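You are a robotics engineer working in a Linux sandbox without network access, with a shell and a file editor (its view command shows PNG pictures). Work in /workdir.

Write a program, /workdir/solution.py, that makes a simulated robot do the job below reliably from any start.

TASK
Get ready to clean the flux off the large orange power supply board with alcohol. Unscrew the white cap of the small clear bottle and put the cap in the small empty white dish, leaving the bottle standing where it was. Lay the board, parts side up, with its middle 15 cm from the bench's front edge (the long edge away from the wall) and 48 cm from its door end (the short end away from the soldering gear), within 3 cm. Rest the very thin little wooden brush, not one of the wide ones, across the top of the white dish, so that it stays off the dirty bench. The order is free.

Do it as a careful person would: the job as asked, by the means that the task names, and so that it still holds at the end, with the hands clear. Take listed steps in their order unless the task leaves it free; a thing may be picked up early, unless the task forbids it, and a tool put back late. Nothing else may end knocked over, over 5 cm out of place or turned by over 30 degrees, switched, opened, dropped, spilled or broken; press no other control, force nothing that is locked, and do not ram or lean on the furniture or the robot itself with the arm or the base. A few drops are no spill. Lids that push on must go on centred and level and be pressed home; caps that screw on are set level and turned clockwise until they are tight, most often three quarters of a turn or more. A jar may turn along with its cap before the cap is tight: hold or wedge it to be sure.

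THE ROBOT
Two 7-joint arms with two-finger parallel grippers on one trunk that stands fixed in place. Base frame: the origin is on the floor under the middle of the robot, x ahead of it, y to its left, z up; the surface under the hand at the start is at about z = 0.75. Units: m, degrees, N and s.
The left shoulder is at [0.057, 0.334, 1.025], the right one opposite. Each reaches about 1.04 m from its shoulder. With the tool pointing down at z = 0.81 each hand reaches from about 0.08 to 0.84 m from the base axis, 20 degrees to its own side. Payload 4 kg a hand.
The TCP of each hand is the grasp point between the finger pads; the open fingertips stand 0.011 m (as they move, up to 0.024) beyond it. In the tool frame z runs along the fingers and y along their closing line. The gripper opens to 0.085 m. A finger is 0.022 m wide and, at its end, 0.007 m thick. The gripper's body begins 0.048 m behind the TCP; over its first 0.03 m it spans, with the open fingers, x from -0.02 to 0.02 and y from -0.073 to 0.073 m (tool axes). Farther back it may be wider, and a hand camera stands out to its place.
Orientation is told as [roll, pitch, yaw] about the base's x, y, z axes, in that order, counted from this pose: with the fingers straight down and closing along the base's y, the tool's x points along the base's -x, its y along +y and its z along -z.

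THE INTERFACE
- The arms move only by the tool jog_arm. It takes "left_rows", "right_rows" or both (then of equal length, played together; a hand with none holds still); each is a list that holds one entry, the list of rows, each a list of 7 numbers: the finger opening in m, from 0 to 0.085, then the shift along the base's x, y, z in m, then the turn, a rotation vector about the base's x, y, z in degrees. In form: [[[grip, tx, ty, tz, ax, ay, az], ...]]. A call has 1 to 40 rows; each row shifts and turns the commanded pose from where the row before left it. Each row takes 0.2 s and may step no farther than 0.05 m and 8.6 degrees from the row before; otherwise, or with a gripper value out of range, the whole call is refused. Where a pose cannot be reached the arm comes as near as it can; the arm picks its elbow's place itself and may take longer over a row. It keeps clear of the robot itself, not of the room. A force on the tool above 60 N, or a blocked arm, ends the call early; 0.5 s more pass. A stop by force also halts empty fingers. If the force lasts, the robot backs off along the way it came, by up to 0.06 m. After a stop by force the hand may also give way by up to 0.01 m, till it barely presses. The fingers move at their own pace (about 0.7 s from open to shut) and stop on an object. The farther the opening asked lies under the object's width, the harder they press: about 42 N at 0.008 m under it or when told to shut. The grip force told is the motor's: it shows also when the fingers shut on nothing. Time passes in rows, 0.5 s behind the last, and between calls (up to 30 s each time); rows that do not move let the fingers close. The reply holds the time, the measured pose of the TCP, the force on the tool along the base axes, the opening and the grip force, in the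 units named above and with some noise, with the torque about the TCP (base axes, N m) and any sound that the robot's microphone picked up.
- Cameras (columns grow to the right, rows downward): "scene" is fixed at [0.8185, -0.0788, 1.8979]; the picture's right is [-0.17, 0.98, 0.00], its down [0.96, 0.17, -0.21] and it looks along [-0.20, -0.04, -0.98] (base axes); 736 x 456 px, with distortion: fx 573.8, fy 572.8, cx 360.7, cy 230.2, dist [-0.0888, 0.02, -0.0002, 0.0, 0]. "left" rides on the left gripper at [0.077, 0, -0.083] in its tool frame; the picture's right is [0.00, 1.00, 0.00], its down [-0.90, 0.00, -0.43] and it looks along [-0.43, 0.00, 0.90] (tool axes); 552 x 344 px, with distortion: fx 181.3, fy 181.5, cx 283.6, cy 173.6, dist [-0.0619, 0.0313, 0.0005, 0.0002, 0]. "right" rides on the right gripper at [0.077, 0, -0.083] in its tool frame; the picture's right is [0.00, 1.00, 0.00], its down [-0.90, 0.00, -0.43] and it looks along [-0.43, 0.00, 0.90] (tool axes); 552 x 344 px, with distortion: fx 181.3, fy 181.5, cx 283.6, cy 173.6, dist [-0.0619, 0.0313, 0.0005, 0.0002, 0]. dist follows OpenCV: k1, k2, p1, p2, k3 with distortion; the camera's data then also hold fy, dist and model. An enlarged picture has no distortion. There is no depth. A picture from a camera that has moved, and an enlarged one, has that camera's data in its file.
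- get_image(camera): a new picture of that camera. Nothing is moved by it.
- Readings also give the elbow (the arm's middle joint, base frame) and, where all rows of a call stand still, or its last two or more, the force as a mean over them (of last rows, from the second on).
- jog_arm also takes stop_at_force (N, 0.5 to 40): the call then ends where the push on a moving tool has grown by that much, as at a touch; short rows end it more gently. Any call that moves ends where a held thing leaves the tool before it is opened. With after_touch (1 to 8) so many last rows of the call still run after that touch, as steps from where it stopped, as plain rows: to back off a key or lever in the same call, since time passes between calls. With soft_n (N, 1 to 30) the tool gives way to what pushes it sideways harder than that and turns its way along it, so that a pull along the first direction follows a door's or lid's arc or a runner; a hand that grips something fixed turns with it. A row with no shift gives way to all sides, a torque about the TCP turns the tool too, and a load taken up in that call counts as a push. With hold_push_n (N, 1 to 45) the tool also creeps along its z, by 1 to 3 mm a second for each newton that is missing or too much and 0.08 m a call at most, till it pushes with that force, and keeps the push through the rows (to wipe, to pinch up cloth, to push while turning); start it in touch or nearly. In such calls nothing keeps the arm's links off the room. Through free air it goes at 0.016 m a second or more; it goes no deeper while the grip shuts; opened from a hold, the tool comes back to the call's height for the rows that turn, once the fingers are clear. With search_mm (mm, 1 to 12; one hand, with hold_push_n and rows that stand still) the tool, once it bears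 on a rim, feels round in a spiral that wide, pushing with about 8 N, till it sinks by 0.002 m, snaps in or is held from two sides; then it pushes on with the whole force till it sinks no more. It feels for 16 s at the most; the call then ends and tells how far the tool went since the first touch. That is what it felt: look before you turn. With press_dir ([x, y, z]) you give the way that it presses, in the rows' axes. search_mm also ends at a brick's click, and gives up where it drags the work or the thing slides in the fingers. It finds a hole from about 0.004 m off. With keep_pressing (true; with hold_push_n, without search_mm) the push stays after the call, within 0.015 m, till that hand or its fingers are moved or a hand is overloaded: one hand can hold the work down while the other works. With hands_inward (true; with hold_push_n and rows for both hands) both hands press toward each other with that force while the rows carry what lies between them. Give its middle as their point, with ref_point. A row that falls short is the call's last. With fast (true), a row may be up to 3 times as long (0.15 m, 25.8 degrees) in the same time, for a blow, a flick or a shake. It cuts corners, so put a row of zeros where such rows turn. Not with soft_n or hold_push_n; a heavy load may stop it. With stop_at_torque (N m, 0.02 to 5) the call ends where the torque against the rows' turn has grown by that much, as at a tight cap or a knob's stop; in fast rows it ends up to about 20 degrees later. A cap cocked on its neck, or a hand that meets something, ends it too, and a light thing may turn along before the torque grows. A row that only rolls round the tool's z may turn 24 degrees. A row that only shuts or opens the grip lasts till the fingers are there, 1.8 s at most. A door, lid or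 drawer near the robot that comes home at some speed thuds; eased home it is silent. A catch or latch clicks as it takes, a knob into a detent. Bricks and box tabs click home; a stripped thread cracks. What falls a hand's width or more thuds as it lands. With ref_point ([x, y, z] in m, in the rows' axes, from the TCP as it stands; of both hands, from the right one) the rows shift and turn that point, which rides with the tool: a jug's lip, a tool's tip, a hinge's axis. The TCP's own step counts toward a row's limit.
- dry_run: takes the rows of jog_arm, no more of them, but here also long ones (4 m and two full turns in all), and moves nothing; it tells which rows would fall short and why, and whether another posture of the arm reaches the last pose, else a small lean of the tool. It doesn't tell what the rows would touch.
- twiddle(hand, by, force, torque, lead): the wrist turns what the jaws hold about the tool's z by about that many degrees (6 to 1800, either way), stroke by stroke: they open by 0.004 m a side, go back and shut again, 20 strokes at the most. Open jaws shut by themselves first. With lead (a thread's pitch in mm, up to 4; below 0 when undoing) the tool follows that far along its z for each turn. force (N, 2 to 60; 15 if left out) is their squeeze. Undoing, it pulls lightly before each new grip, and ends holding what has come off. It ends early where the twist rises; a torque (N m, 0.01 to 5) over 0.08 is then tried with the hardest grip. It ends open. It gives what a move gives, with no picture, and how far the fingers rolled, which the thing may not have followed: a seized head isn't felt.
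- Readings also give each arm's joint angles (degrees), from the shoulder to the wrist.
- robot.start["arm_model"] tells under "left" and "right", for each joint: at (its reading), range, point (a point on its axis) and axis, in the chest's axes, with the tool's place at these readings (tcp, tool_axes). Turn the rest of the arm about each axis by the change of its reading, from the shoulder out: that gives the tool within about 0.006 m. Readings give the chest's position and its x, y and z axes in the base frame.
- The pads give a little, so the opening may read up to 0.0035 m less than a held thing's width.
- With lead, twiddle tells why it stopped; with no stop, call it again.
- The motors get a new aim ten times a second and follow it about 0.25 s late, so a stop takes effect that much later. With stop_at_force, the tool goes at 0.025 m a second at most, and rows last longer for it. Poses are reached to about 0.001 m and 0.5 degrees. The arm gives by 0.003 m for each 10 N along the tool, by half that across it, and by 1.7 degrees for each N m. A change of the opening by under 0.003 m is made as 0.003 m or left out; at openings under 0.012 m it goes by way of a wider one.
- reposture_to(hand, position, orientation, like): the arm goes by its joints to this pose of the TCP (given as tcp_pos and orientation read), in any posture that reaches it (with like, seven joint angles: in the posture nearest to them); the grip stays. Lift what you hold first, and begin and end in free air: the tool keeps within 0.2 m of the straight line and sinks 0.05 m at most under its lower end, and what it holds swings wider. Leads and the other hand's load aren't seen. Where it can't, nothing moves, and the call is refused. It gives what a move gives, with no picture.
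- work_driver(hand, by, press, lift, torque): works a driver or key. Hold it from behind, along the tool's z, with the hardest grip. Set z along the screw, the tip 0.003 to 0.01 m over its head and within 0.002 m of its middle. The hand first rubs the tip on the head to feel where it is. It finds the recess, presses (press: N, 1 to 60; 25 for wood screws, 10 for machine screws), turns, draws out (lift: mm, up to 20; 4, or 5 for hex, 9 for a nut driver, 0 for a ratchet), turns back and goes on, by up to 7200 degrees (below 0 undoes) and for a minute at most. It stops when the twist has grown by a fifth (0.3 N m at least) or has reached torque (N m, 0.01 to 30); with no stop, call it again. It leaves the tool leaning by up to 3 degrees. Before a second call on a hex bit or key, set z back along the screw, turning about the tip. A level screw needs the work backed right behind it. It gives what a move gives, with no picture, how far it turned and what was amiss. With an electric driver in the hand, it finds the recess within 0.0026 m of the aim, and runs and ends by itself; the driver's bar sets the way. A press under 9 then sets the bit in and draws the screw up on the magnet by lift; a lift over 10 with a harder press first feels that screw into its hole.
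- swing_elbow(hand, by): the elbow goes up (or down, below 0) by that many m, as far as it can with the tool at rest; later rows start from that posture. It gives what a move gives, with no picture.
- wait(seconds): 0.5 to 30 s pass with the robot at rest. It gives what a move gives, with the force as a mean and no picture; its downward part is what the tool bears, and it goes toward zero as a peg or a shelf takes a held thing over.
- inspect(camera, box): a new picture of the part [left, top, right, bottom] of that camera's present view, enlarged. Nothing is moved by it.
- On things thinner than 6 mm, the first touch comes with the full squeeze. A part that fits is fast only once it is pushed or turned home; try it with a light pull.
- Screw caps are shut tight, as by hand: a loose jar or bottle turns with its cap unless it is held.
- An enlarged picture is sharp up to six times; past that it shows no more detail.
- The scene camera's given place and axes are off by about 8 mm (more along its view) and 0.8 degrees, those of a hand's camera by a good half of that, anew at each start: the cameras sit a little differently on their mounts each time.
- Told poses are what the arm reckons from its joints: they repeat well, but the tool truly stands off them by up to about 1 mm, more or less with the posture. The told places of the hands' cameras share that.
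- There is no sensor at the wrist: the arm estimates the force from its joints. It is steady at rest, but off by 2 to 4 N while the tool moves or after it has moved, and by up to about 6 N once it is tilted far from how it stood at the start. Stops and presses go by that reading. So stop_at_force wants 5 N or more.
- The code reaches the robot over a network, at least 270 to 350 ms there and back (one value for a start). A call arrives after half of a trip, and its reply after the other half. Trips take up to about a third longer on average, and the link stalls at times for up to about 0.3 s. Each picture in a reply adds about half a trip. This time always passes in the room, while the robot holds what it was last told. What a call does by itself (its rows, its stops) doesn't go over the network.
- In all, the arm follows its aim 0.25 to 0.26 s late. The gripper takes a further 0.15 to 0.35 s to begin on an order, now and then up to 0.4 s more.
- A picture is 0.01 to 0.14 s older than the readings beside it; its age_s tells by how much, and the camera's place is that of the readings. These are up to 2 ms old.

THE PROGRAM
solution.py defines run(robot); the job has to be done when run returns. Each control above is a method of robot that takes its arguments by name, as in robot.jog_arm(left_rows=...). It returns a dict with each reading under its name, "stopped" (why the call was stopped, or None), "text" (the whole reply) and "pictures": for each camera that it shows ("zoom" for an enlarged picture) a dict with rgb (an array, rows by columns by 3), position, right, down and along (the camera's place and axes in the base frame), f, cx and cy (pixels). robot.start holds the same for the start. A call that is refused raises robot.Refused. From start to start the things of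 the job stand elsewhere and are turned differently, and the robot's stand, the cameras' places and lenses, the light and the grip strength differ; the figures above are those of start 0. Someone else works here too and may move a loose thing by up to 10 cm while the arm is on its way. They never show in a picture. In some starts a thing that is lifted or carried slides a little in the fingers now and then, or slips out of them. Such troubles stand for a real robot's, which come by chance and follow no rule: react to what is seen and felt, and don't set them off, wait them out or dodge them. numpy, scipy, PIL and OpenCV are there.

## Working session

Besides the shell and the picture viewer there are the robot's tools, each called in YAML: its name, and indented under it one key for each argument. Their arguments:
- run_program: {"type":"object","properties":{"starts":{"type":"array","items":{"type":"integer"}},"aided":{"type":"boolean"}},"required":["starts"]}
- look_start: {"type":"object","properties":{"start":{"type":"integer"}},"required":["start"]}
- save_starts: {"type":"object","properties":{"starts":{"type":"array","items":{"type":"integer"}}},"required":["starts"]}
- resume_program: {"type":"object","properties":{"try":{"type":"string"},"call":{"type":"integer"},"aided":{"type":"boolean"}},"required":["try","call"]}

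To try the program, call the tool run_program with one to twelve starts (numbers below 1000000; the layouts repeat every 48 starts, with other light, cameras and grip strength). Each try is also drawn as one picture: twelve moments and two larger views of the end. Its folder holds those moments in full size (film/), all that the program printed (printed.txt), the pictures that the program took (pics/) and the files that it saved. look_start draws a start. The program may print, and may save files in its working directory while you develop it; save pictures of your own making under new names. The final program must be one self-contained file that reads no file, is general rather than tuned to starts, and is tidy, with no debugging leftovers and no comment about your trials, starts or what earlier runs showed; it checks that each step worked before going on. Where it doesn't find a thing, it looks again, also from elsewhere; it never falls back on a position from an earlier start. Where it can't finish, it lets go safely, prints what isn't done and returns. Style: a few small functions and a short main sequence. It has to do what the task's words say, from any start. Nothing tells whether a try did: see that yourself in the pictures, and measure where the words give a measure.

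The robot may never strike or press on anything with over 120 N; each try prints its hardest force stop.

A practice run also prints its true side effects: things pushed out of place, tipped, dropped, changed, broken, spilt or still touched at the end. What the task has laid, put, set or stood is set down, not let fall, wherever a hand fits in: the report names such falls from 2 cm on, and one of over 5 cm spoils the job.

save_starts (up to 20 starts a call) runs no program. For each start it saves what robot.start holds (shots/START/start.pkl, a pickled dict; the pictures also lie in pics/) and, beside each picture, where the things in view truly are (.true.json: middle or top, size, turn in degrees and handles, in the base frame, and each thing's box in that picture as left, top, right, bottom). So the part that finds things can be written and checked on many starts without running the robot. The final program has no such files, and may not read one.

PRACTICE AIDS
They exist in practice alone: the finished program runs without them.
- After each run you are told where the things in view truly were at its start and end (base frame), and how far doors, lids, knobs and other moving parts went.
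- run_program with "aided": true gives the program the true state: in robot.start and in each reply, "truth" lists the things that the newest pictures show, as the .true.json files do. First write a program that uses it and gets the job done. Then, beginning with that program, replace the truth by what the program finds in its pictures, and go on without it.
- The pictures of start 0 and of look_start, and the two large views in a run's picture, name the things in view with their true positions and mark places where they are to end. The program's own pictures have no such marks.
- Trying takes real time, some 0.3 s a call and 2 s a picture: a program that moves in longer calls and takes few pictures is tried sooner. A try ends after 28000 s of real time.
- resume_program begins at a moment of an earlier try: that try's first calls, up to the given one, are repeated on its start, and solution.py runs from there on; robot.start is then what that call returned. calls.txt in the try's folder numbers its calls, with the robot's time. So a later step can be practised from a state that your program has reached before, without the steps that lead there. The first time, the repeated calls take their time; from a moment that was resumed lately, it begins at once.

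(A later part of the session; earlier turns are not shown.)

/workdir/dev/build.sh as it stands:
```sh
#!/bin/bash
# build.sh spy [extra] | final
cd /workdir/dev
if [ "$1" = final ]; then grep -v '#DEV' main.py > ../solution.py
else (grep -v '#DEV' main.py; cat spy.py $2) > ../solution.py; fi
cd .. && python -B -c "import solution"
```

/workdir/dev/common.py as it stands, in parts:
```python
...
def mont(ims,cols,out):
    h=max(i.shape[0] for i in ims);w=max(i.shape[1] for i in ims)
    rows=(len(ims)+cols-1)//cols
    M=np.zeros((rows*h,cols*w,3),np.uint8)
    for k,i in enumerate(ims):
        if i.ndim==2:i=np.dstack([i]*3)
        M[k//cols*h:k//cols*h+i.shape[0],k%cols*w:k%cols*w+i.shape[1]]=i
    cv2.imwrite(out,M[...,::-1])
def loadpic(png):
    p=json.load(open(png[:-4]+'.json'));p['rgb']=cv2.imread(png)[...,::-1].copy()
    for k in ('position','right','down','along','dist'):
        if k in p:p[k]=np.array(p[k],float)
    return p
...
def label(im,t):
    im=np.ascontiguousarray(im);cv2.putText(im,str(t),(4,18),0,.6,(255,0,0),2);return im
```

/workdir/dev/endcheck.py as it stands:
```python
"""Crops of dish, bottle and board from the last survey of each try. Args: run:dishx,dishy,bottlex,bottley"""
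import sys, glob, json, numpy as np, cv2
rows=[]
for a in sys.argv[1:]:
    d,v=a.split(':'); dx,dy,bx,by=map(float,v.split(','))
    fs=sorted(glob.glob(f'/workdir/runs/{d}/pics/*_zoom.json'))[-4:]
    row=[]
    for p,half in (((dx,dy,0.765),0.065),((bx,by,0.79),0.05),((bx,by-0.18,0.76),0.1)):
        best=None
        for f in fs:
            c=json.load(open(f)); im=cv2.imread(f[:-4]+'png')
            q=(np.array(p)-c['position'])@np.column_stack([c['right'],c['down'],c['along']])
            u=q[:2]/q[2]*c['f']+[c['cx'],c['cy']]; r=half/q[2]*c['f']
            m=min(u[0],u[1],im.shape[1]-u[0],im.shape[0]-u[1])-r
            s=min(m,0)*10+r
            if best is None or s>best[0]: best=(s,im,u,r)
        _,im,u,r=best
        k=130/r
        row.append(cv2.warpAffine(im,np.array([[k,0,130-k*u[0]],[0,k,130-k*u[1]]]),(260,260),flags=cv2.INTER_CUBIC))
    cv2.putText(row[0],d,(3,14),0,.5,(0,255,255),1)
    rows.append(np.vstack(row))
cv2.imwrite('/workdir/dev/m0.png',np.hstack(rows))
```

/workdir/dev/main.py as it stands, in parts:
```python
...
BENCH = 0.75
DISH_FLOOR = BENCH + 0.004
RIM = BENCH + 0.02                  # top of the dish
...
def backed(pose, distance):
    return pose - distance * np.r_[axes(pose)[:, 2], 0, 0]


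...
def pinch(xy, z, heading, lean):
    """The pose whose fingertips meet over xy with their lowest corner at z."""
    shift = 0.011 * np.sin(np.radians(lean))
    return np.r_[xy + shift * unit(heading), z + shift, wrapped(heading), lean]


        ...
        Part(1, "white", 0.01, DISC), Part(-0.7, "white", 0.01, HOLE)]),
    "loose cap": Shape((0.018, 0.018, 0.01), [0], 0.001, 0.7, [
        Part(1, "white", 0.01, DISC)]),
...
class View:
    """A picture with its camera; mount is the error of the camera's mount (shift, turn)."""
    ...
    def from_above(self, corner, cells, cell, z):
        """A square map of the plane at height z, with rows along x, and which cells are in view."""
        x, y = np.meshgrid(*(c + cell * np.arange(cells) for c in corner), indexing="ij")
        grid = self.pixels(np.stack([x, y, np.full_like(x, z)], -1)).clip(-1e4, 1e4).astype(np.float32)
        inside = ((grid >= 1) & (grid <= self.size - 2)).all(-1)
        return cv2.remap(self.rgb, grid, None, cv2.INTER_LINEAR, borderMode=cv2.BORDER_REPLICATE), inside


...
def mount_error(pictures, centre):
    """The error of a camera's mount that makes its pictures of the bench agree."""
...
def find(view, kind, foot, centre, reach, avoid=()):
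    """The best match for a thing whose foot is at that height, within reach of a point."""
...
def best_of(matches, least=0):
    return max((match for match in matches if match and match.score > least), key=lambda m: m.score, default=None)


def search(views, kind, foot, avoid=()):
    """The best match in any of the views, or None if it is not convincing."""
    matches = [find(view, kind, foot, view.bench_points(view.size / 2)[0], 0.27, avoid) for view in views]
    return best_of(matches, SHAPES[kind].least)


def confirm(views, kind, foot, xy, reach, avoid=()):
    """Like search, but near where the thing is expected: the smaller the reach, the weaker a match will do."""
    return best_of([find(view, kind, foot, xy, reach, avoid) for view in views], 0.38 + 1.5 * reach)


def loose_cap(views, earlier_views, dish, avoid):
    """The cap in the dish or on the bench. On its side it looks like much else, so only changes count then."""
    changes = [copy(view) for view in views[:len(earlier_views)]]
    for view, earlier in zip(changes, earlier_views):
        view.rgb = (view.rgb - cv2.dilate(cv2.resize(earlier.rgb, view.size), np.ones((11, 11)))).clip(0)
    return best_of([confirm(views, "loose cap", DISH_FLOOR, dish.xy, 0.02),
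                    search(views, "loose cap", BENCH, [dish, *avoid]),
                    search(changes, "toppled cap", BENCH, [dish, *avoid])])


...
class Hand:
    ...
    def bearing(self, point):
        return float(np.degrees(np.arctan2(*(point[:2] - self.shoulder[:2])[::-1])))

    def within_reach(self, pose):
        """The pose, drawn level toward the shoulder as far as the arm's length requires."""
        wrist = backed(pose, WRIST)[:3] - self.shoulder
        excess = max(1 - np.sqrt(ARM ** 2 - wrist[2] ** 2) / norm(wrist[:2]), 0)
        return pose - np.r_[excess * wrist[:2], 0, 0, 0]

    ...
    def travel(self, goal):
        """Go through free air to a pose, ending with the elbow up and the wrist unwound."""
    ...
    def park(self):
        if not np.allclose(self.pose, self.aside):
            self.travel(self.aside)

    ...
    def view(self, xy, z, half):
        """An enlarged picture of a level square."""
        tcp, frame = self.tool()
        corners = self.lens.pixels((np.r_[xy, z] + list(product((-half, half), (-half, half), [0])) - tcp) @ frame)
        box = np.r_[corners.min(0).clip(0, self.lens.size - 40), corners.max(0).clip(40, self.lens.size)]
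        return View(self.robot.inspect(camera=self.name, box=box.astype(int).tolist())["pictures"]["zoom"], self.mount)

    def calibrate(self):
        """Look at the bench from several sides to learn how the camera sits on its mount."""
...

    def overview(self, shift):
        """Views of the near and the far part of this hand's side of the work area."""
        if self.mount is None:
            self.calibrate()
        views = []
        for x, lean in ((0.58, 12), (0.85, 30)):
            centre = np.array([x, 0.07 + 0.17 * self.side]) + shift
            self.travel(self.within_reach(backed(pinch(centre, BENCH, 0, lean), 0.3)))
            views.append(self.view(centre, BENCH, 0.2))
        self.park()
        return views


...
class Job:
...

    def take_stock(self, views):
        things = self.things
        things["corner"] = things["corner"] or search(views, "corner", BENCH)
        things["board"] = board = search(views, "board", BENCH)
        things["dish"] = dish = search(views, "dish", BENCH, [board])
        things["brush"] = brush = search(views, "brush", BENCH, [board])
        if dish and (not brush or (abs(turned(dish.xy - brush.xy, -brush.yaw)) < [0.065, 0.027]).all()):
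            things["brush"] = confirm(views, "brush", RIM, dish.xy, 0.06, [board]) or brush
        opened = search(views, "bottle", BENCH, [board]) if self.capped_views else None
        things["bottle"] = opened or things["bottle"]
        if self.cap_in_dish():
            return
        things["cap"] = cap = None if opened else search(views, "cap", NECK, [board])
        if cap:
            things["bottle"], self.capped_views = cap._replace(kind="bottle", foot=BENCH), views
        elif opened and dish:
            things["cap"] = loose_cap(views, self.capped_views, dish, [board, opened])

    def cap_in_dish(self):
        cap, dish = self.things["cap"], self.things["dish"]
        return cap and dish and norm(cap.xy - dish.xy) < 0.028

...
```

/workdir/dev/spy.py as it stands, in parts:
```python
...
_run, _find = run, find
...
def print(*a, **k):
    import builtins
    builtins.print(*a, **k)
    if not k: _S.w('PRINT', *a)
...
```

View /workdir/dev/m0.png

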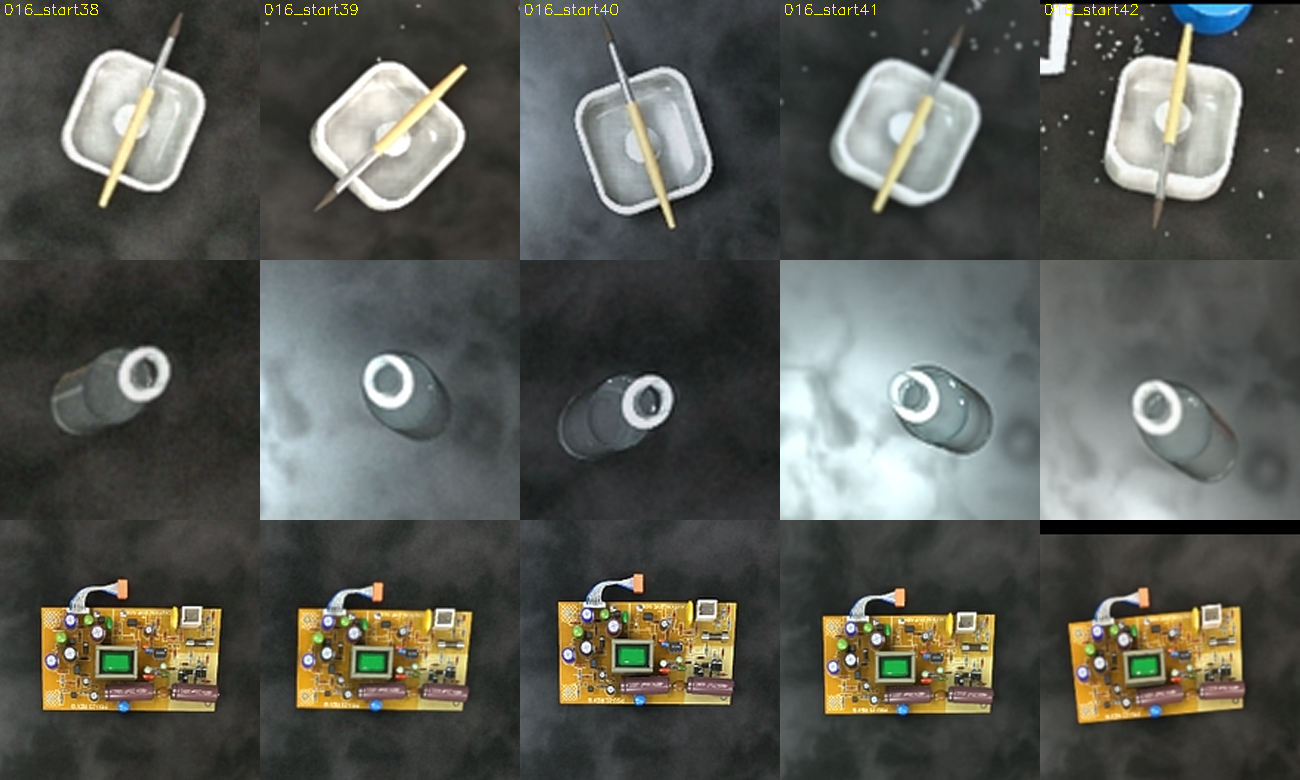

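run_program:
  starts: [43,44,45,46,47]

```text
start 43: the program ran to its end; ended at 419 s after 156 calls; force stops 0; side effects: none; picture: runs/017_start43/film.png
truly, at the start (base frame, m): small clear bottle middle [0.7, 0.05, 0.78], turned -90.0 degrees; cleaning dish middle [0.858, 0.123, 0.76], turned -142.0 degrees; power supply board middle [0.882, -0.122, 0.761], turned 90.0 degrees; workbench front top [0.67, -0.17, 0.75], turned -90.0 degrees; fine flux brush middle [0.692, 0.14, 0.753], turned 76.0 degrees; lid middle [0.7, 0.05, 0.808], turned -90.0 degrees
truly, at the end (base frame, m): small clear bottle middle [0.702, 0.05, 0.78], turned -91.0 degrees; cleaning dish middle [0.861, 0.12, 0.76], turned -140.0 degrees; power supply board middle [0.703, -0.128, 0.761], turned 90.0 degrees; workbench front top [0.67, -0.17, 0.75], turned -90.0 degrees; fine flux brush middle [0.861, 0.121, 0.773], turned 128.0 degrees; soldering iron middle [0.917, -0.655, 0.789], turned 0.0 degrees; solder reel middle [0.886, -0.728, 0.761], turned 0.0 degrees; iron stand middle [0.929, -0.655, 0.779], turned -90.0 degrees
truly, parts that move: narrow ribbon cable turns from -12 (shut) to 80 (open) degrees: 2 at the start, 2 to 2 on the way, 2 at the end; wide ribbon cable turns from -12 (shut) to 80 (open) degrees: -0 at the start, -0 to -0 on the way, -0 at the end; volume shaft turns from 0 (shut) to 270 (open) degrees: 0 at the start, 0 to 0 on the way, 0 at the end; tweezers leg turns from 0 (shut) to 4 (open) degrees: -0 at the start, -0 to -0 on the way, -0 at the end; meter dial turns from 0 (shut) to 180 (open) degrees: 90 at the start, 90 to 90 on the way, 90 at the end; front ribbon cable turns from -12 (shut) to 80 (open) degrees: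 -0 at the start, -0 to -0 on the way, -0 at the end
While resting the brush across the dish: stopped in row 1 (left hand): the held thing left the tool; the commanded pose is now the measured one
All done.

start 44: the program ran to its end; ended at 881 s after 250 calls; force stops 0; side effects: none; picture: runs/017_start44/film.png
truly, at the start (base frame, m): small clear bottle middle [0.7, 0.1, 0.78], turned -90.0 degrees; cleaning dish middle [0.843, 0.254, 0.76], turned 9.0 degrees; power supply board middle [0.902, 0.086, 0.761], turned 90.0 degrees; workbench front top [0.67, -0.12, 0.75], turned -90.0 degrees; fine flux brush middle [0.636, 0.176, 0.753], turned 141.0 degrees; lid middle [0.7, 0.1, 0.808], turned -90.0 degrees
truly, at the end (base frame, m): small clear bottle middle [0.701, 0.099, 0.78], turned -90.0 degrees; cleaning dish middle [0.843, 0.254, 0.76], turned 9.0 degrees; power supply board middle [0.702, -0.078, 0.761], turned 89.0 degrees; workbench front top [0.67, -0.12, 0.75], turned -90.0 degrees; fine flux brush middle [0.837, 0.252, 0.773], turned -173.0 degrees; soldering iron middle [0.917, -0.605, 0.789], turned 0.0 degrees; solder reel middle [0.886, -0.678, 0.761], turned 0.0 degrees; iron stand middle [0.929, -0.605, 0.779], turned -90.0 degrees; iron cord middle [0.89, -0.772, 0.755]; desoldering pump middle [0.67, -0.941, 0.759], turned -90.0 degrees
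truly, parts that move: narrow ribbon cable turns from -12 (shut) to 80 (open) degrees: 2 at the start, 2 to 2 on the way, 2 at the end; tweezers leg turns from 0 (shut) to 4 (open) degrees: -0 at the start, -0 to -0 on the way, -0 at the end; wide ribbon cable turns from -12 (shut) to 80 (open) degrees: -0 at the start, -0 to -0 on the way, -0 at the end; meter dial turns from 0 (shut) to 180 (open) degrees: 90 at the start, 90 to 90 on the way, 90 at the end
While putting the bottle's cap in the dish: the cap was not found
While putting the bottle's cap in the dish: the cap was not found
While putting the bottle's cap in the dish: the cap was not found
While putting the bottle's cap in the dish: the cap was not found
All done.

start 45: the program ran to its end; ended at 368 s after 131 calls; force stops 0; side effects: none; picture: runs/017_start45/film.png
truly, at the start (base frame, m): small clear bottle middle [0.65, 0.05, 0.78], turned -90.0 degrees; cleaning dish middle [0.755, -0.11, 0.76], turned 179.0 degrees; power supply board middle [0.915, 0.0, 0.761], turned 90.0 degrees; workbench front top [0.62, -0.17, 0.75], turned -90.0 degrees; fine flux brush middle [0.521, -0.046, 0.753], turned 90.0 degrees; lid middle [0.65, 0.05, 0.808], turned -90.0 degrees
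truly, at the end (base frame, m): small clear bottle middle [0.651, 0.05, 0.78], turned -90.0 degrees; cleaning dish middle [0.755, -0.11, 0.76], turned 179.0 degrees; power supply board middle [0.653, -0.127, 0.761], turned 90.0 degrees; workbench front top [0.62, -0.17, 0.75], turned -90.0 degrees; fine flux brush middle [0.763, -0.11, 0.773], turned -1.0 degrees; soldering iron middle [0.867, -0.655, 0.789], turned 0.0 degrees; solder reel middle [0.836, -0.728, 0.761], turned 0.0 degrees; iron stand middle [0.879, -0.655, 0.779], turned -90.0 degrees; iron cord middle [0.84, -0.822, 0.755]; brass wool tip cleaner middle [0.94, -0.728, 0.763], turned -90.0 degrees
truly, parts that move: narrow ribbon cable turns from -12 (shut) to 80 (open) degrees: 2 at the start, 2 to 2 on the way, 2 at the end; wide ribbon cable turns from -12 (shut) to 80 (open) degrees: -0 at the start, -0 to -0 on the way, -0 at the end; volume shaft turns from 0 (shut) to 270 (open) degrees: 0 at the start, 0 to 0 on the way, 0 at the end; tweezers leg turns from 0 (shut) to 4 (open) degrees: -0 at the start, -0 to -0 on the way, -0 at the end; disc tray slides from 0 (shut) to 90 (open) mm: 0 at the start, 0 to 0 on the way, 0 at the end; meter dial turns from 0 (shut) to 180 (open) degrees: 90 at the start, 90 to 90 on the way, 90 at the end
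All done.

start 46: the program ran to its end; ended at 415 s after 149 calls; force stops 0; side effects: none; picture: runs/017_start46/film.png
truly, at the start (base frame, m): small clear bottle middle [0.65, 0.05, 0.78], turned -90.0 degrees; cleaning dish middle [0.664, 0.245, 0.76], turned -179.0 degrees; power supply board middle [0.831, -0.117, 0.761], turned 90.0 degrees; workbench front top [0.62, -0.17, 0.75], turned -90.0 degrees; fine flux brush middle [0.73, -0.007, 0.753], turned 18.0 degrees; lid middle [0.65, 0.05, 0.808], turned -90.0 degrees
truly, at the end (base frame, m): small clear bottle middle [0.65, 0.05, 0.78], turned -90.0 degrees; cleaning dish middle [0.664, 0.245, 0.76], turned -179.0 degrees; power supply board middle [0.654, -0.126, 0.761], turned 90.0 degrees; workbench front top [0.62, -0.17, 0.75], turned -90.0 degrees; fine flux brush middle [0.669, 0.245, 0.773], turned 2.0 degrees; soldering iron middle [0.867, -0.655, 0.789], turned 0.0 degrees; solder reel middle [0.836, -0.728, 0.761], turned 0.0 degrees; iron stand middle [0.879, -0.655, 0.779], turned -90.0 degrees; iron cord middle [0.84, -0.822, 0.755]; brass wool tip cleaner middle [0.94, -0.728, 0.763], turned -90.0 degrees
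truly, parts that move: narrow ribbon cable turns from -12 (shut) to 80 (open) degrees: 2 at the start, 2 to 2 on the way, 2 at the end; wide ribbon cable turns from -12 (shut) to 80 (open) degrees: -0 at the start, -0 to -0 on the way, -0 at the end; volume shaft turns from 0 (shut) to 270 (open) degrees: 0 at the start, 0 to 0 on the way, 0 at the end; disc tray slides from 0 (shut) to 90 (open) mm: 0 at the start, 0 to 0 on the way, 0 at the end; tweezers leg turns from 0 (shut) to 4 (open) degrees: -0 at the start, -0 to -0 on the way, -0 at the end; meter dial turns from 0 (shut) to 180 (open) degrees: 90 at the start, 90 to 90 on the way, 90 at the end
While resting the brush across the dish: the brush is not where the survey showed it
All done.

start 47: the program ran to its end; ended at 362 s after 131 calls; force stops 0; side effects: none; picture: runs/017_start47/film.png
truly, at the start (base frame, m): small clear bottle middle [0.7, 0.0, 0.78], turned -90.0 degrees; cleaning dish middle [0.627, 0.124, 0.76], turned -27.0 degrees; power supply board middle [0.894, -0.072, 0.761], turned 90.0 degrees; workbench front top [0.67, -0.22, 0.75], turned -90.0 degrees; fine flux brush middle [0.726, -0.051, 0.753], turned 22.0 degrees; lid middle [0.7, 0.0, 0.808], turned -90.0 degrees
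truly, at the end (base frame, m): small clear bottle middle [0.701, -0.001, 0.78], turned -90.0 degrees; cleaning dish middle [0.627, 0.124, 0.76], turned -27.0 degrees; power supply board middle [0.705, -0.176, 0.761], turned 90.0 degrees; workbench front top [0.67, -0.22, 0.75], turned -90.0 degrees; fine flux brush middle [0.63, 0.129, 0.773], turned 62.0 degrees; soldering iron middle [0.917, -0.705, 0.789], turned 0.0 degrees; solder reel middle [0.886, -0.778, 0.761], turned 0.0 degrees; iron stand middle [0.929, -0.705, 0.779], turned -90.0 degrees
truly, parts that move: narrow ribbon cable turns from -12 (shut) to 80 (open) degrees: 2 at the start, 2 to 2 on the way, 2 at the end; volume shaft turns from 0 (shut) to 270 (open) degrees: 0 at the start, 0 to 0 on the way, 0 at the end; wide ribbon cable turns from -12 (shut) to 80 (open) degrees: -0 at the start, -0 to -0 on the way, -0 at the end; tweezers leg turns from 0 (shut) to 4 (open) degrees: -0 at the start, -0 to -0 on the way, -0 at the end
All done.
```

```bash
cd /workdir && python dev/endcheck.py 017_start43:0.861,0.12,0.7,0.05 017_start44:0.843,0.254,0.7,0.1 017_start45:0.755,-0.11,0.65,0.05 017_start46:0.664,0.245,0.65,0.05 017_start47:0.627,0.124,0.7,0; ls runs/017_start44/pics | grep png | tr '\n' ' '; grep -n -E 'twiddle|get_image' runs/017_start44/calls.txt; cat dev/common.py; cat dev/st.py
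```

```text
000_left.png 000_right.png 000_scene.png 006_left.png 009_left.png 012_left.png 014_left.png 017_left.png 019_zoom.png 022_zoom.png 027_right.png 029_right.png 032_right.png 034_right.png 037_right.png 039_zoom.png 042_zoom.png 047_zoom.png 049_zoom.png 056_zoom.png 058_zoom.png 075_zoom.png 087_zoom.png 089_zoom.png 093_zoom.png 095_zoom.png 099_zoom.png 102_zoom.png 105_zoom.png 108_zoom.png 112_zoom.png 114_zoom.png 117_zoom.png 120_zoom.png 124_zoom.png 126_zoom.png 129_zoom.png 131_zoom.png 135_zoom.png 138_zoom.png 141_zoom.png 143_zoom.png 147_zoom.png 149_zoom.png 152_zoom.png 154_zoom.png 158_zoom.png 160_zoom.png 163_zoom.png 165_zoom.png 169_zoom.png 171_zoom.png 174_zoom.png 176_zoom.png 180_zoom.png 182_zoom.png 185_zoom.png 187_zoom.png 191_zoom.png 193_zoom.png 196_zoom.png 198_zoom.png 202_zoom.png 204_zoom.png 207_zoom.png 209_zoom.png 213_zoom.png 215_zoom.png 218_zoom.png 220_zoom.png 224_zoom.png 226_zoom.png 229_zoom.png 231_zoom.png 234_zoom.png 237_zoom.png 243_zoom.png 253_zoom.png 255_zoom.png 259_zoom.png 261_zoom.png 264_zoom.png 266_zoom.png 283_zoom.png 285_zoom.png 288_zoom.png 290_zoom.png 4:4 19.5 s get_image
6:6 24.4 s get_image
8:8 29.5 s get_image
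10:10 33.7 s get_image
12:12 37.5 s get_image
19:19 55.4 s get_image
21:21 60.0 s get_image
23:23 65.0 s get_image
25:25 69.2 s get_image
27:27 73.0 s get_image
45:45 145.0 s twiddle
import json,pickle,os,numpy as np,cv2
def load(s):
    d=pickle.load(open(f'/workdir/shots/{s}/start.pkl','rb'))
    T={}
    for c in ('scene','left','right'):
        for t in json.load(open(f'/workdir/shots/{s}/pics/000_{c}.true.json'))['things']:
            T[t['name']]=t
    return d,T
def starts(): return sorted(int(x) for x in os.listdir('/workdir/shots'))
def project(pic,P):
    P=np.asarray(P,float)-np.asarray(pic['position'])
    z=P@np.asarray(pic['along']);x=P@np.asarray(pic['right'])/z;y=P@np.asarray(pic['down'])/z
    k1,k2,p1,p2,k3=pic.get('dist',np.zeros(5)) if pic.get('dist') is not None else np.zeros(5)
    r2=x*x+y*y;k=1+k1*r2+k2*r2*r2+k3*r2**3
    xd=x*k+2*p1*x*y+p2*(r2+2*x*x);yd=y*k+p1*(r2+2*y*y)+2*p2*x*y
    uv=np.stack([pic['f']*xd+pic['cx'],pic.get('fy',pic['f'])*yd+pic['cy']],-1)
    uv[z<0.01]=-1e4
    return uv
def ortho(pic,x0,x1,y0,y1,z,res):
    xs=np.arange(x0,x1,res);ys=np.arange(y0,y1,res)
    X,Y=np.meshgrid(xs,ys,indexing='ij')
    uv=project(pic,np.stack([X,Y,np.full_like(X,z)],-1)).astype(np.float32)
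    return cv2.remap(pic['rgb'],uv[...,0],uv[...,1],cv2.INTER_CUBIC)
def mont(ims,cols,out):
    h=max(i.shape[0] for i in ims);w=max(i.shape[1] for i in ims)
    rows=(len(ims)+cols-1)//cols
    M=np.zeros((rows*h,cols*w,3),np.uint8)
    for k,i in enumerate(ims):
        if i.ndim==2:i=np.dstack([i]*3)
        M[k//cols*h:k//cols*h+i.shape[0],k%cols*w:k%cols*w+i.shape[1]]=i
    cv2.imwrite(out,M[...,::-1])
def loadpic(png):
    p=json.load(open(png[:-4]+'.json'));p['rgb']=cv2.imread(png)[...,::-1].copy()
    for k in ('position','right','down','along','dist'):
        if k in p:p[k]=np.array(p[k],float)
    return p
def loadlog(d):
    L=pickle.load(open(f'/workdir/runs/{d}/log.pkl','rb'))
    for e in L: e['pic']['rgb']=cv2.imdecode(e['pic']['rgb'],1)
    return L
def log2(d):
    L=pickle.load(open(f'/workdir/runs/{d}/log.pkl','rb'))
    for e in L['pics']: e['pic']['rgb']=cv2.imdecode(e['pic']['rgb'],1)
    L['byn']={e['n']:e for e in L['pics']}
    return L
def label(im,t):
    im=np.ascontiguousarray(im);cv2.putText(im,str(t),(4,18),0,.6,(255,0,0),2);return im
import sys,glob,pickle,os,numpy as np
S={}
for a in sys.argv[1:]:
  for p in sorted(glob.glob('../runs/'+a)):
    F=pickle.load(open(p+'/log.pkl','rb'))['finds'];i=0
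    while i<len(F):
        j=i
        while j<len(F) and (F[j]['name'],F[j]['foot'],F[j]['reach'])==(F[i]['name'],F[i]['foot'],F[i]['reach']) and (j==i or F[i]['reach']!=.02):j+=1
        S.setdefault((F[i]['name'],round(F[i]['foot'],3),F[i]['reach']),[]).append((round(max(f['got'][-1] for f in F[i:j]),2),os.path.basename(p).replace('start','')+':%d'%F[j-1]['n']));i=j
for k,v in sorted(S.items()):print(k,len(v),'med',np.median([x[0] for x in v]),' '.join('%.2f@%s'%x for x in sorted(v)[:6]))
```

View /workdir/dev/m0.png

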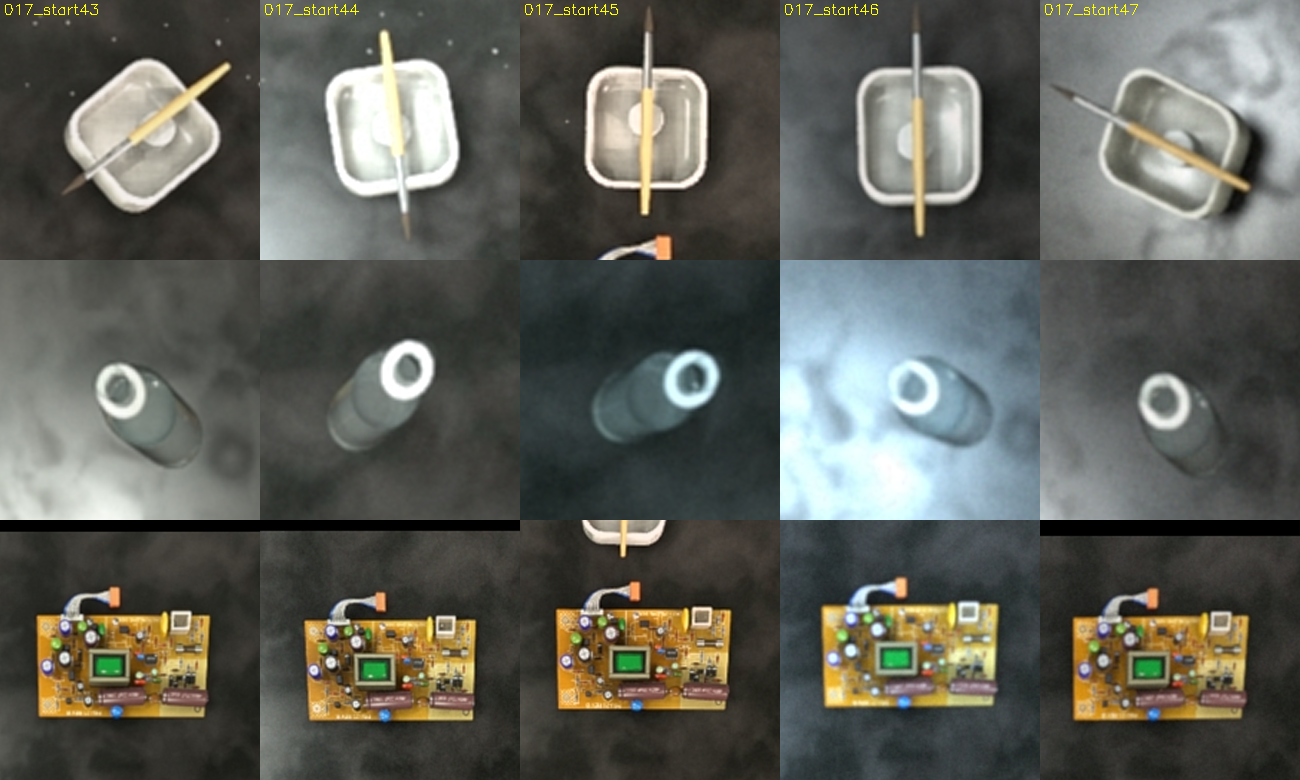

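```bash
cd /workdir/dev && cat > q1.py <<'EOF'
import sys, glob
from common import *
import main as M
d='/workdir/runs/017_start44/pics/'
mounts={}
for h,side in (('left',1),('right',-1)):
    fs=[f for f in sorted(glob.glob(d+f'*_{h}.png')) if '000_' not in f]
    mounts[h]=M.mount_error([loadpic(f) for f in fs],np.array([0.68,0.19*side-0.03]))
ims=[]
xy=np.array([0.843,0.254])
for n,h in zip((87,89,93,95,99,102,105,108,112,114,117,120,224,226,229,231,259,261),['left','left','right','right']*5):
    v=M.View(loadpic(d+'%03d_zoom.png'%n),mounts[h])
    t=M.find(v,'loose cap',M.DISH_FLOOR,xy,0.02)
    rgb,ins=v.from_above(xy-0.04,200,0.0004,0.764)
    print(n,h,t.xy.round(4),round(t.score,2))
    ims.append(label((rgb*ins[...,None]).astype(np.uint8),'%d %.2f'%(n,t.score)))
mont(ims,6,'m0.png')
EOF
python q1.py
```

```text
87 left [0.843 0.254] 0
89 left [0.8597 0.2757] 0.31
93 right [0.843 0.254] 0
95 right [0.843 0.254] 0
99 left [0.843 0.254] 0
102 left [0.8393 0.2533] 0.34
105 right [0.843 0.254] 0
108 right [0.8613 0.276 ] 0.29
112 left [0.843 0.254] 0
114 left [0.86   0.2767] 0.31
117 right [0.843 0.254] 0
120 right [0.843 0.254] 0
224 left [0.843 0.254] 0
226 left [0.8397 0.2527] 0.46
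229 right [0.843 0.254] 0
231 right [0.843 0.254] 0
259 left [0.843 0.254] 0
261 left [0.843 0.254] 0
```

View /workdir/dev/m0.png

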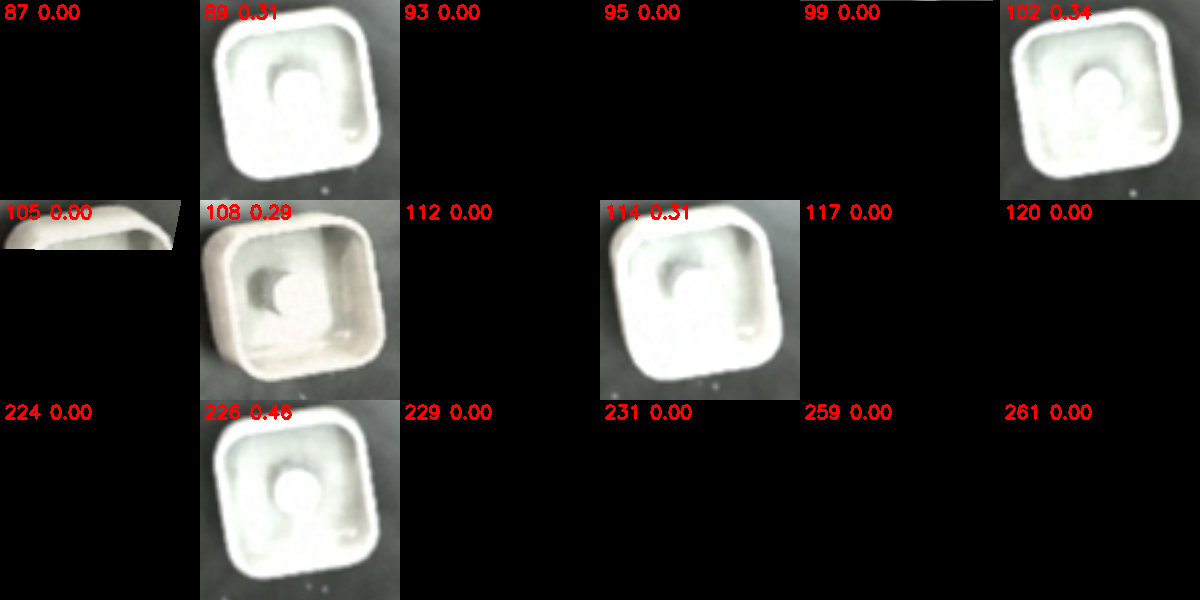

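```bash
cd /workdir/dev && cp ../solution.py solution_017.py && sed -n 50,75p ../runs/017_start44/calls.txt && cat spy.py && cat > exp.py <<'EOF'


def run(robot):
    robot.start["pictures"] = {n: robot.get_image(camera=n)["pictures"][n] for n in ("left", "right")}
    job = Job(robot)
    xy = np.array([0.843, 0.254])
    for hand in job.hands:
        hand.mount = np.zeros(6)
        for lean, back in ((30, 0.3), (30, 0.16)):
            hand.travel(hand.within_reach(backed(pinch(xy, BENCH, hand.bearing(xy), lean), back)))
            for half in (0.2, 0.06, 0.035, 0.025):
                v = hand.view(xy, RIM, half)
                t = find(v, "loose cap", DISH_FLOOR, xy, 0.02)
                print(hand.name, lean, back, half, v.size, t.xy.round(3), round(t.score, 2))
        hand.park()
EOF
(grep -v '#DEV' main.py; cat exp.py) > ../solution.py
```

```text
50 152.4 s jog_arm
51 153.9 s jog_arm
52 157.0 s jog_arm
53 161.0 s reposture_to
54 166.6 s jog_arm
55 171.4 s jog_arm
56 171.7 s inspect
57 173.6 s jog_arm
58 176.6 s jog_arm
59 178.2 s jog_arm
60 180.1 s jog_arm
61 181.7 s jog_arm
62 182.7 s jog_arm
63 185.2 s jog_arm
64 187.9 s reposture_to
65 191.7 s reposture_to
66 192.1 s inspect
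67 194.5 s reposture_to
68 194.9 s inspect
69 198.5 s reposture_to
70 203.1 s reposture_to
71 203.4 s inspect
72 205.8 s reposture_to
73 206.1 s inspect
74 211.1 s reposture_to
75 222.1 s reposture_to


# ================= development harness =================
import pickle as _pk, time as _time, traceback as _tb
_run, _find = run, find
_N = {'cap': 'lid', 'loose cap': 'lid', 'toppled cap': 'lid', 'dish': 'cleaning dish', 'brush': 'fine flux brush', 'board': 'power supply board', 'bottle': 'small clear bottle'}
def _true(T, name):
    t = T.get(_N[name])
    if t is None: return None
    off = {'board': (0.0113, 0.0136), 'brush': (-0.005, 0)}.get(name, (0, 0))
    return Thing(name, np.array(t['centre'][:2]) + turned(off, t['yaw']), t['yaw'], t['foot_top_z'][0], 1.0)
class _Spy:
    def __init__(s, r):
        s._r = r; s.start = r.start; s.Refused = r.Refused; s.T = {}; s.f = open('log.txt', 'w'); s.n = 0; s.pics = []; s.finds = []
        for t in r.start.get('truth') or []: s.T[t['name']] = t
    def w(s, *a): print(*a, file=s.f, flush=True)
    def __getattr__(s, k):
        def call(**a):
            s.n += 1
            h = a.get('hand') or a.get('camera') or ('left' if 'left_rows' in a else 'right')
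            try: rep = getattr(s._r, k)(**a)
            except Exception as e:
                s.w(s.n, k, h, 'REFUSED', e, {x: y for x, y in a.items() if 'rows' not in x}); raise
            for t in rep.get('truth') or []: s.T[t['name']] = t
            if 'left_tcp_pos' in rep:
                R = Rotation.from_euler('xyz', rep[h + '_orientation'], degrees=True).as_matrix() * [-1, 1, -1]
                e = Rotation.from_matrix(R * [1, -1, -1]).as_euler('ZXY', degrees=True)
                rows = a.get(h + '_rows')
                s.w(s.n, k[:4], h[0], 't%.0f' % rep['time'], np.round(rep[h + '_tcp_pos'] + TIP * R[:, 2], 4).tolist(), 'h%.1f l%.1f r%.1f' % (e[0], -e[2], e[1]),
                    'q', ' '.join('%d' % q for q in rep[h + '_joint angles']), 'F', ' '.join('%.0f' % q for q in rep[h + '_ft_force']), 'g%.4f/%.0f' % (rep[h + '_grip_width'], rep[h + '_gripper_force']),
                    ('n%d' % len(rows[0]) if rows else ''), ('sf' if 'stop_at_force' in a else ''))
                for l in rep['text'].split('\n'):
                    if not l.startswith(('time', 'left_', 'right_', 'chest', 'taken')) and 'joints allow' not in l: s.w('    >>', l[:200])
            for c, p in (rep.get('pictures') or {}).items():
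                s.pics.append(dict(n=s.n, cam=h, kind=k, pic={**p, 'rgb': cv2.imencode('.png', p['rgb'])[1]}, T={t['name']: t for t in rep.get('truth') or []}))
            return rep
        return call
def find(view, name, foot, centre, reach, avoid=()):
    t0 = _time.process_time()
    t = _true(_S.T, name) if name in _N else None
    f = _find(view, name, foot, centre, reach, avoid)
    if f.score > .45 or reach < .2:
        _S.w('   find', name, 'pic', view.n, 'foot %.3f reach %.2f' % (foot, reach), np.round(f.xy, 4), 'yaw %.0f score %.2f' % (f.yaw, f.score),
             '' if t is None else 'err %s' % (np.round((f.xy - t.xy) * 1e3, 1)))
    _S.finds.append(dict(n=view.n, mount=view.mount, name=name, foot=foot, centre=centre, reach=reach, got=tuple(f)))
    return f
_init = View.__init__
def _vinit(self, picture, mount=np.zeros(6)):
    _init(self, picture, mount); self.n = _S.n; self.mount = mount
View.__init__ = _vinit
def print(*a, **k):
    import builtins
    builtins.print(*a, **k)
    if not k: _S.w('PRINT', *a)
def run(robot):
    global _S
    _S = _Spy(robot); _S.mounts = None
    try: _run(_S)
    except Exception: print(_tb.format_exc()[-600:])
    finally: _pk.dump(dict(pics=_S.pics, finds=_S.finds, mounts=_S.mounts), open('log.pkl', 'wb'))
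```

resume_program:
  try: "017_start44"
  call: 64

```text
start 44: the program ran to its end; ended at 218 s after 24 calls; force stops 0; side effects: none; picture: runs/018_start44/film.png
truly, at the start (base frame, m): small clear bottle middle [0.7, 0.1, 0.78], turned -90.0 degrees; cleaning dish middle [0.843, 0.254, 0.76], turned 9.0 degrees; power supply board middle [0.902, 0.086, 0.761], turned 90.0 degrees; workbench front top [0.67, -0.12, 0.75], turned -90.0 degrees; fine flux brush middle [0.636, 0.176, 0.753], turned 141.0 degrees; lid middle [0.7, 0.1, 0.808], turned -90.0 degrees
truly, at the end (base frame, m): small clear bottle middle [0.701, 0.099, 0.78], turned -90.0 degrees; cleaning dish middle [0.843, 0.254, 0.76], turned 9.0 degrees; power supply board middle [0.902, 0.086, 0.761], turned 90.0 degrees; workbench front top [0.67, -0.12, 0.75], turned -90.0 degrees; fine flux brush middle [0.636, 0.176, 0.753], turned 141.0 degrees; soldering iron middle [0.917, -0.605, 0.789], turned 0.0 degrees; solder reel middle [0.886, -0.678, 0.761], turned 0.0 degrees; iron stand middle [0.929, -0.605, 0.779], turned -90.0 degrees; iron cord middle [0.89, -0.772, 0.755]; desoldering pump middle [0.67, -0.941, 0.759], turned -90.0 degrees
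truly, parts that move: narrow ribbon cable turns from -12 (shut) to 80 (open) degrees: 2 at the start, 2 to 2 on the way, 2 at the end; tweezers leg turns from 0 (shut) to 4 (open) degrees: -0 at the start, -0 to -0 on the way, -0 at the end; wide ribbon cable turns from -12 (shut) to 80 (open) degrees: -0 at the start, -0 to -0 on the way, -0 at the end; meter dial turns from 0 (shut) to 180 (open) degrees: 90 at the start, 90 to 90 on the way, 90 at the end; front ribbon cable turns from -12 (shut) to 80 (open) degrees: -0 at the start, -0 to -0 on the way, -0 at the end
left 30 0.3 0.2 [552 347] [0.82  0.269] 0.27
left 30 0.3 0.06 [552 347] [0.842 0.252] 0.41
left 30 0.3 0.035 [552 347] [0.845 0.253] 0.9
left 30 0.3 0.025 [552 347] [0.845 0.252] 0.91
left 30 0.16 0.2 [552 347] [0.843 0.253] 0.36
left 30 0.16 0.06 [552 347] [0.844 0.252] 0.89
left 30 0.16 0.035 [552 347] [0.844 0.252] 0.9
left 30 0.16 0.025 [552 347] [0.844 0.252] 0.92
right 30 0.3 0.2 [552 347] [0.841 0.251] 0.7
right 30 0.3 0.06 [552 347] [0.841 0.251] 0.82
right 30 0.3 0.035 [552 347] [0.841 0.25 ] 0.81
right 30 0.3 0.025 [552 347] [0.841 0.25 ] 0.86
right 30 0.16 0.2 [552 347] [0.842 0.252] 0.73
right 30 0.16 0.06 [552 347] [0.842 0.251] 0.72
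right 30 0.16 0.035 [552 347] [0.841 0.251] 0.8
right 30 0.16 0.025 [552 347] [0.841 0.251] 0.85
```

```bash
cd /workdir/dev && python - <<'EOF'
s = open('main.py').read()
def sub(a, b):
    global s
    assert s.count(a) == 1, a
    s = s.replace(a, b)
sub('''    def overview(self, shift):
        """Views of the near and the far part of this hand's side of the work area."""
        if self.mount is None:
            self.calibrate()
        views = []
''', '''    def tour(self, shift):
        """Hover over the near and then the far part of this hand's side of the work area, yielding each middle."""
        if self.mount is None:
            self.calibrate()
''')
sub('''            views.append(self.view(centre, BENCH, 0.2))
        self.park()
        return views
''', '''            yield centre
        self.park()
''')
sub('''        views = []
        for shift in ((0, 0), (0.04, 0.09), (-0.04, -0.1)):
            views += [view for hand in self.hands for view in hand.overview(shift)]
            self.take_stock(views)
''', '''        views, close_ups = [], []
        for shift in ((0, 0), (0.04, 0.09), (-0.04, -0.1)):
            dish = self.things["dish"]
            for hand in self.hands:
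                for centre in hand.tour(shift):
                    views.append(hand.view(centre, BENCH, 0.2))
                    # A wide view is exposed for the dark bench, which can wash out the white cap in the white dish.
                    if dish and not self.cap_in_dish() and norm(dish.xy - centre) < 0.28:
                        close_ups.append(hand.view(dish.xy, RIM, 0.028))
            self.take_stock(views, close_ups)
''')
sub("def take_stock(self, views):", "def take_stock(self, views, close_ups):")
sub('''            things["cap"] = loose_cap(views, self.capped_views, dish, [board, opened])
''', '''            things["cap"] = best_of([confirm(views + close_ups, "loose cap", DISH_FLOOR, dish.xy, 0.02),
                                     stray_cap(views, self.capped_views, [board, dish, opened])])
''')
sub('''def loose_cap(views, earlier_views, dish, avoid):
    """The cap in the dish or on the bench. On its side it looks like much else, so only changes count then."""
''', '''def stray_cap(views, earlier_views, avoid):
    """The cap lying on the bench. On its side it looks like much else, so only changes count then."""
''')
sub('''    return best_of([confirm(views, "loose cap", DISH_FLOOR, dish.xy, 0.02),
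                    search(views, "loose cap", BENCH, [dish, *avoid]),
                    search(changes, "toppled cap", BENCH, [dish, *avoid])])
''', '''    return best_of([search(views, "loose cap", BENCH, avoid), search(changes, "toppled cap", BENCH, avoid)])
''')
open('main.py', 'w').write(s)
EOF
cat > x2.py <<'EOF'

# an extra first survey, to score close-ups of the empty dish
_stock = Job.take_stock
_sv = Job.survey
def _ts(self, views, close_ups):
    _stock(self, views, close_ups)
    d = self.things["dish"]
    if close_ups and d:
        sc = lambda V: [round(_find(v, "loose cap", DISH_FLOOR, d.xy, 0.02).score, 2) for v in V]
        print("cap", self.things["cap"] and self.things["cap"].kind, "wide", max(sc(views)), "close", sc(close_ups))
def _survey(self):
    if not self.things["dish"]: _sv(self)
    _sv(self)
Job.take_stock, Job.survey = _ts, _survey
EOF
./build.sh spy x2.py; awk 'length > 120 {print FILENAME": "FNR}' main.py
```

```text
(no output)
```

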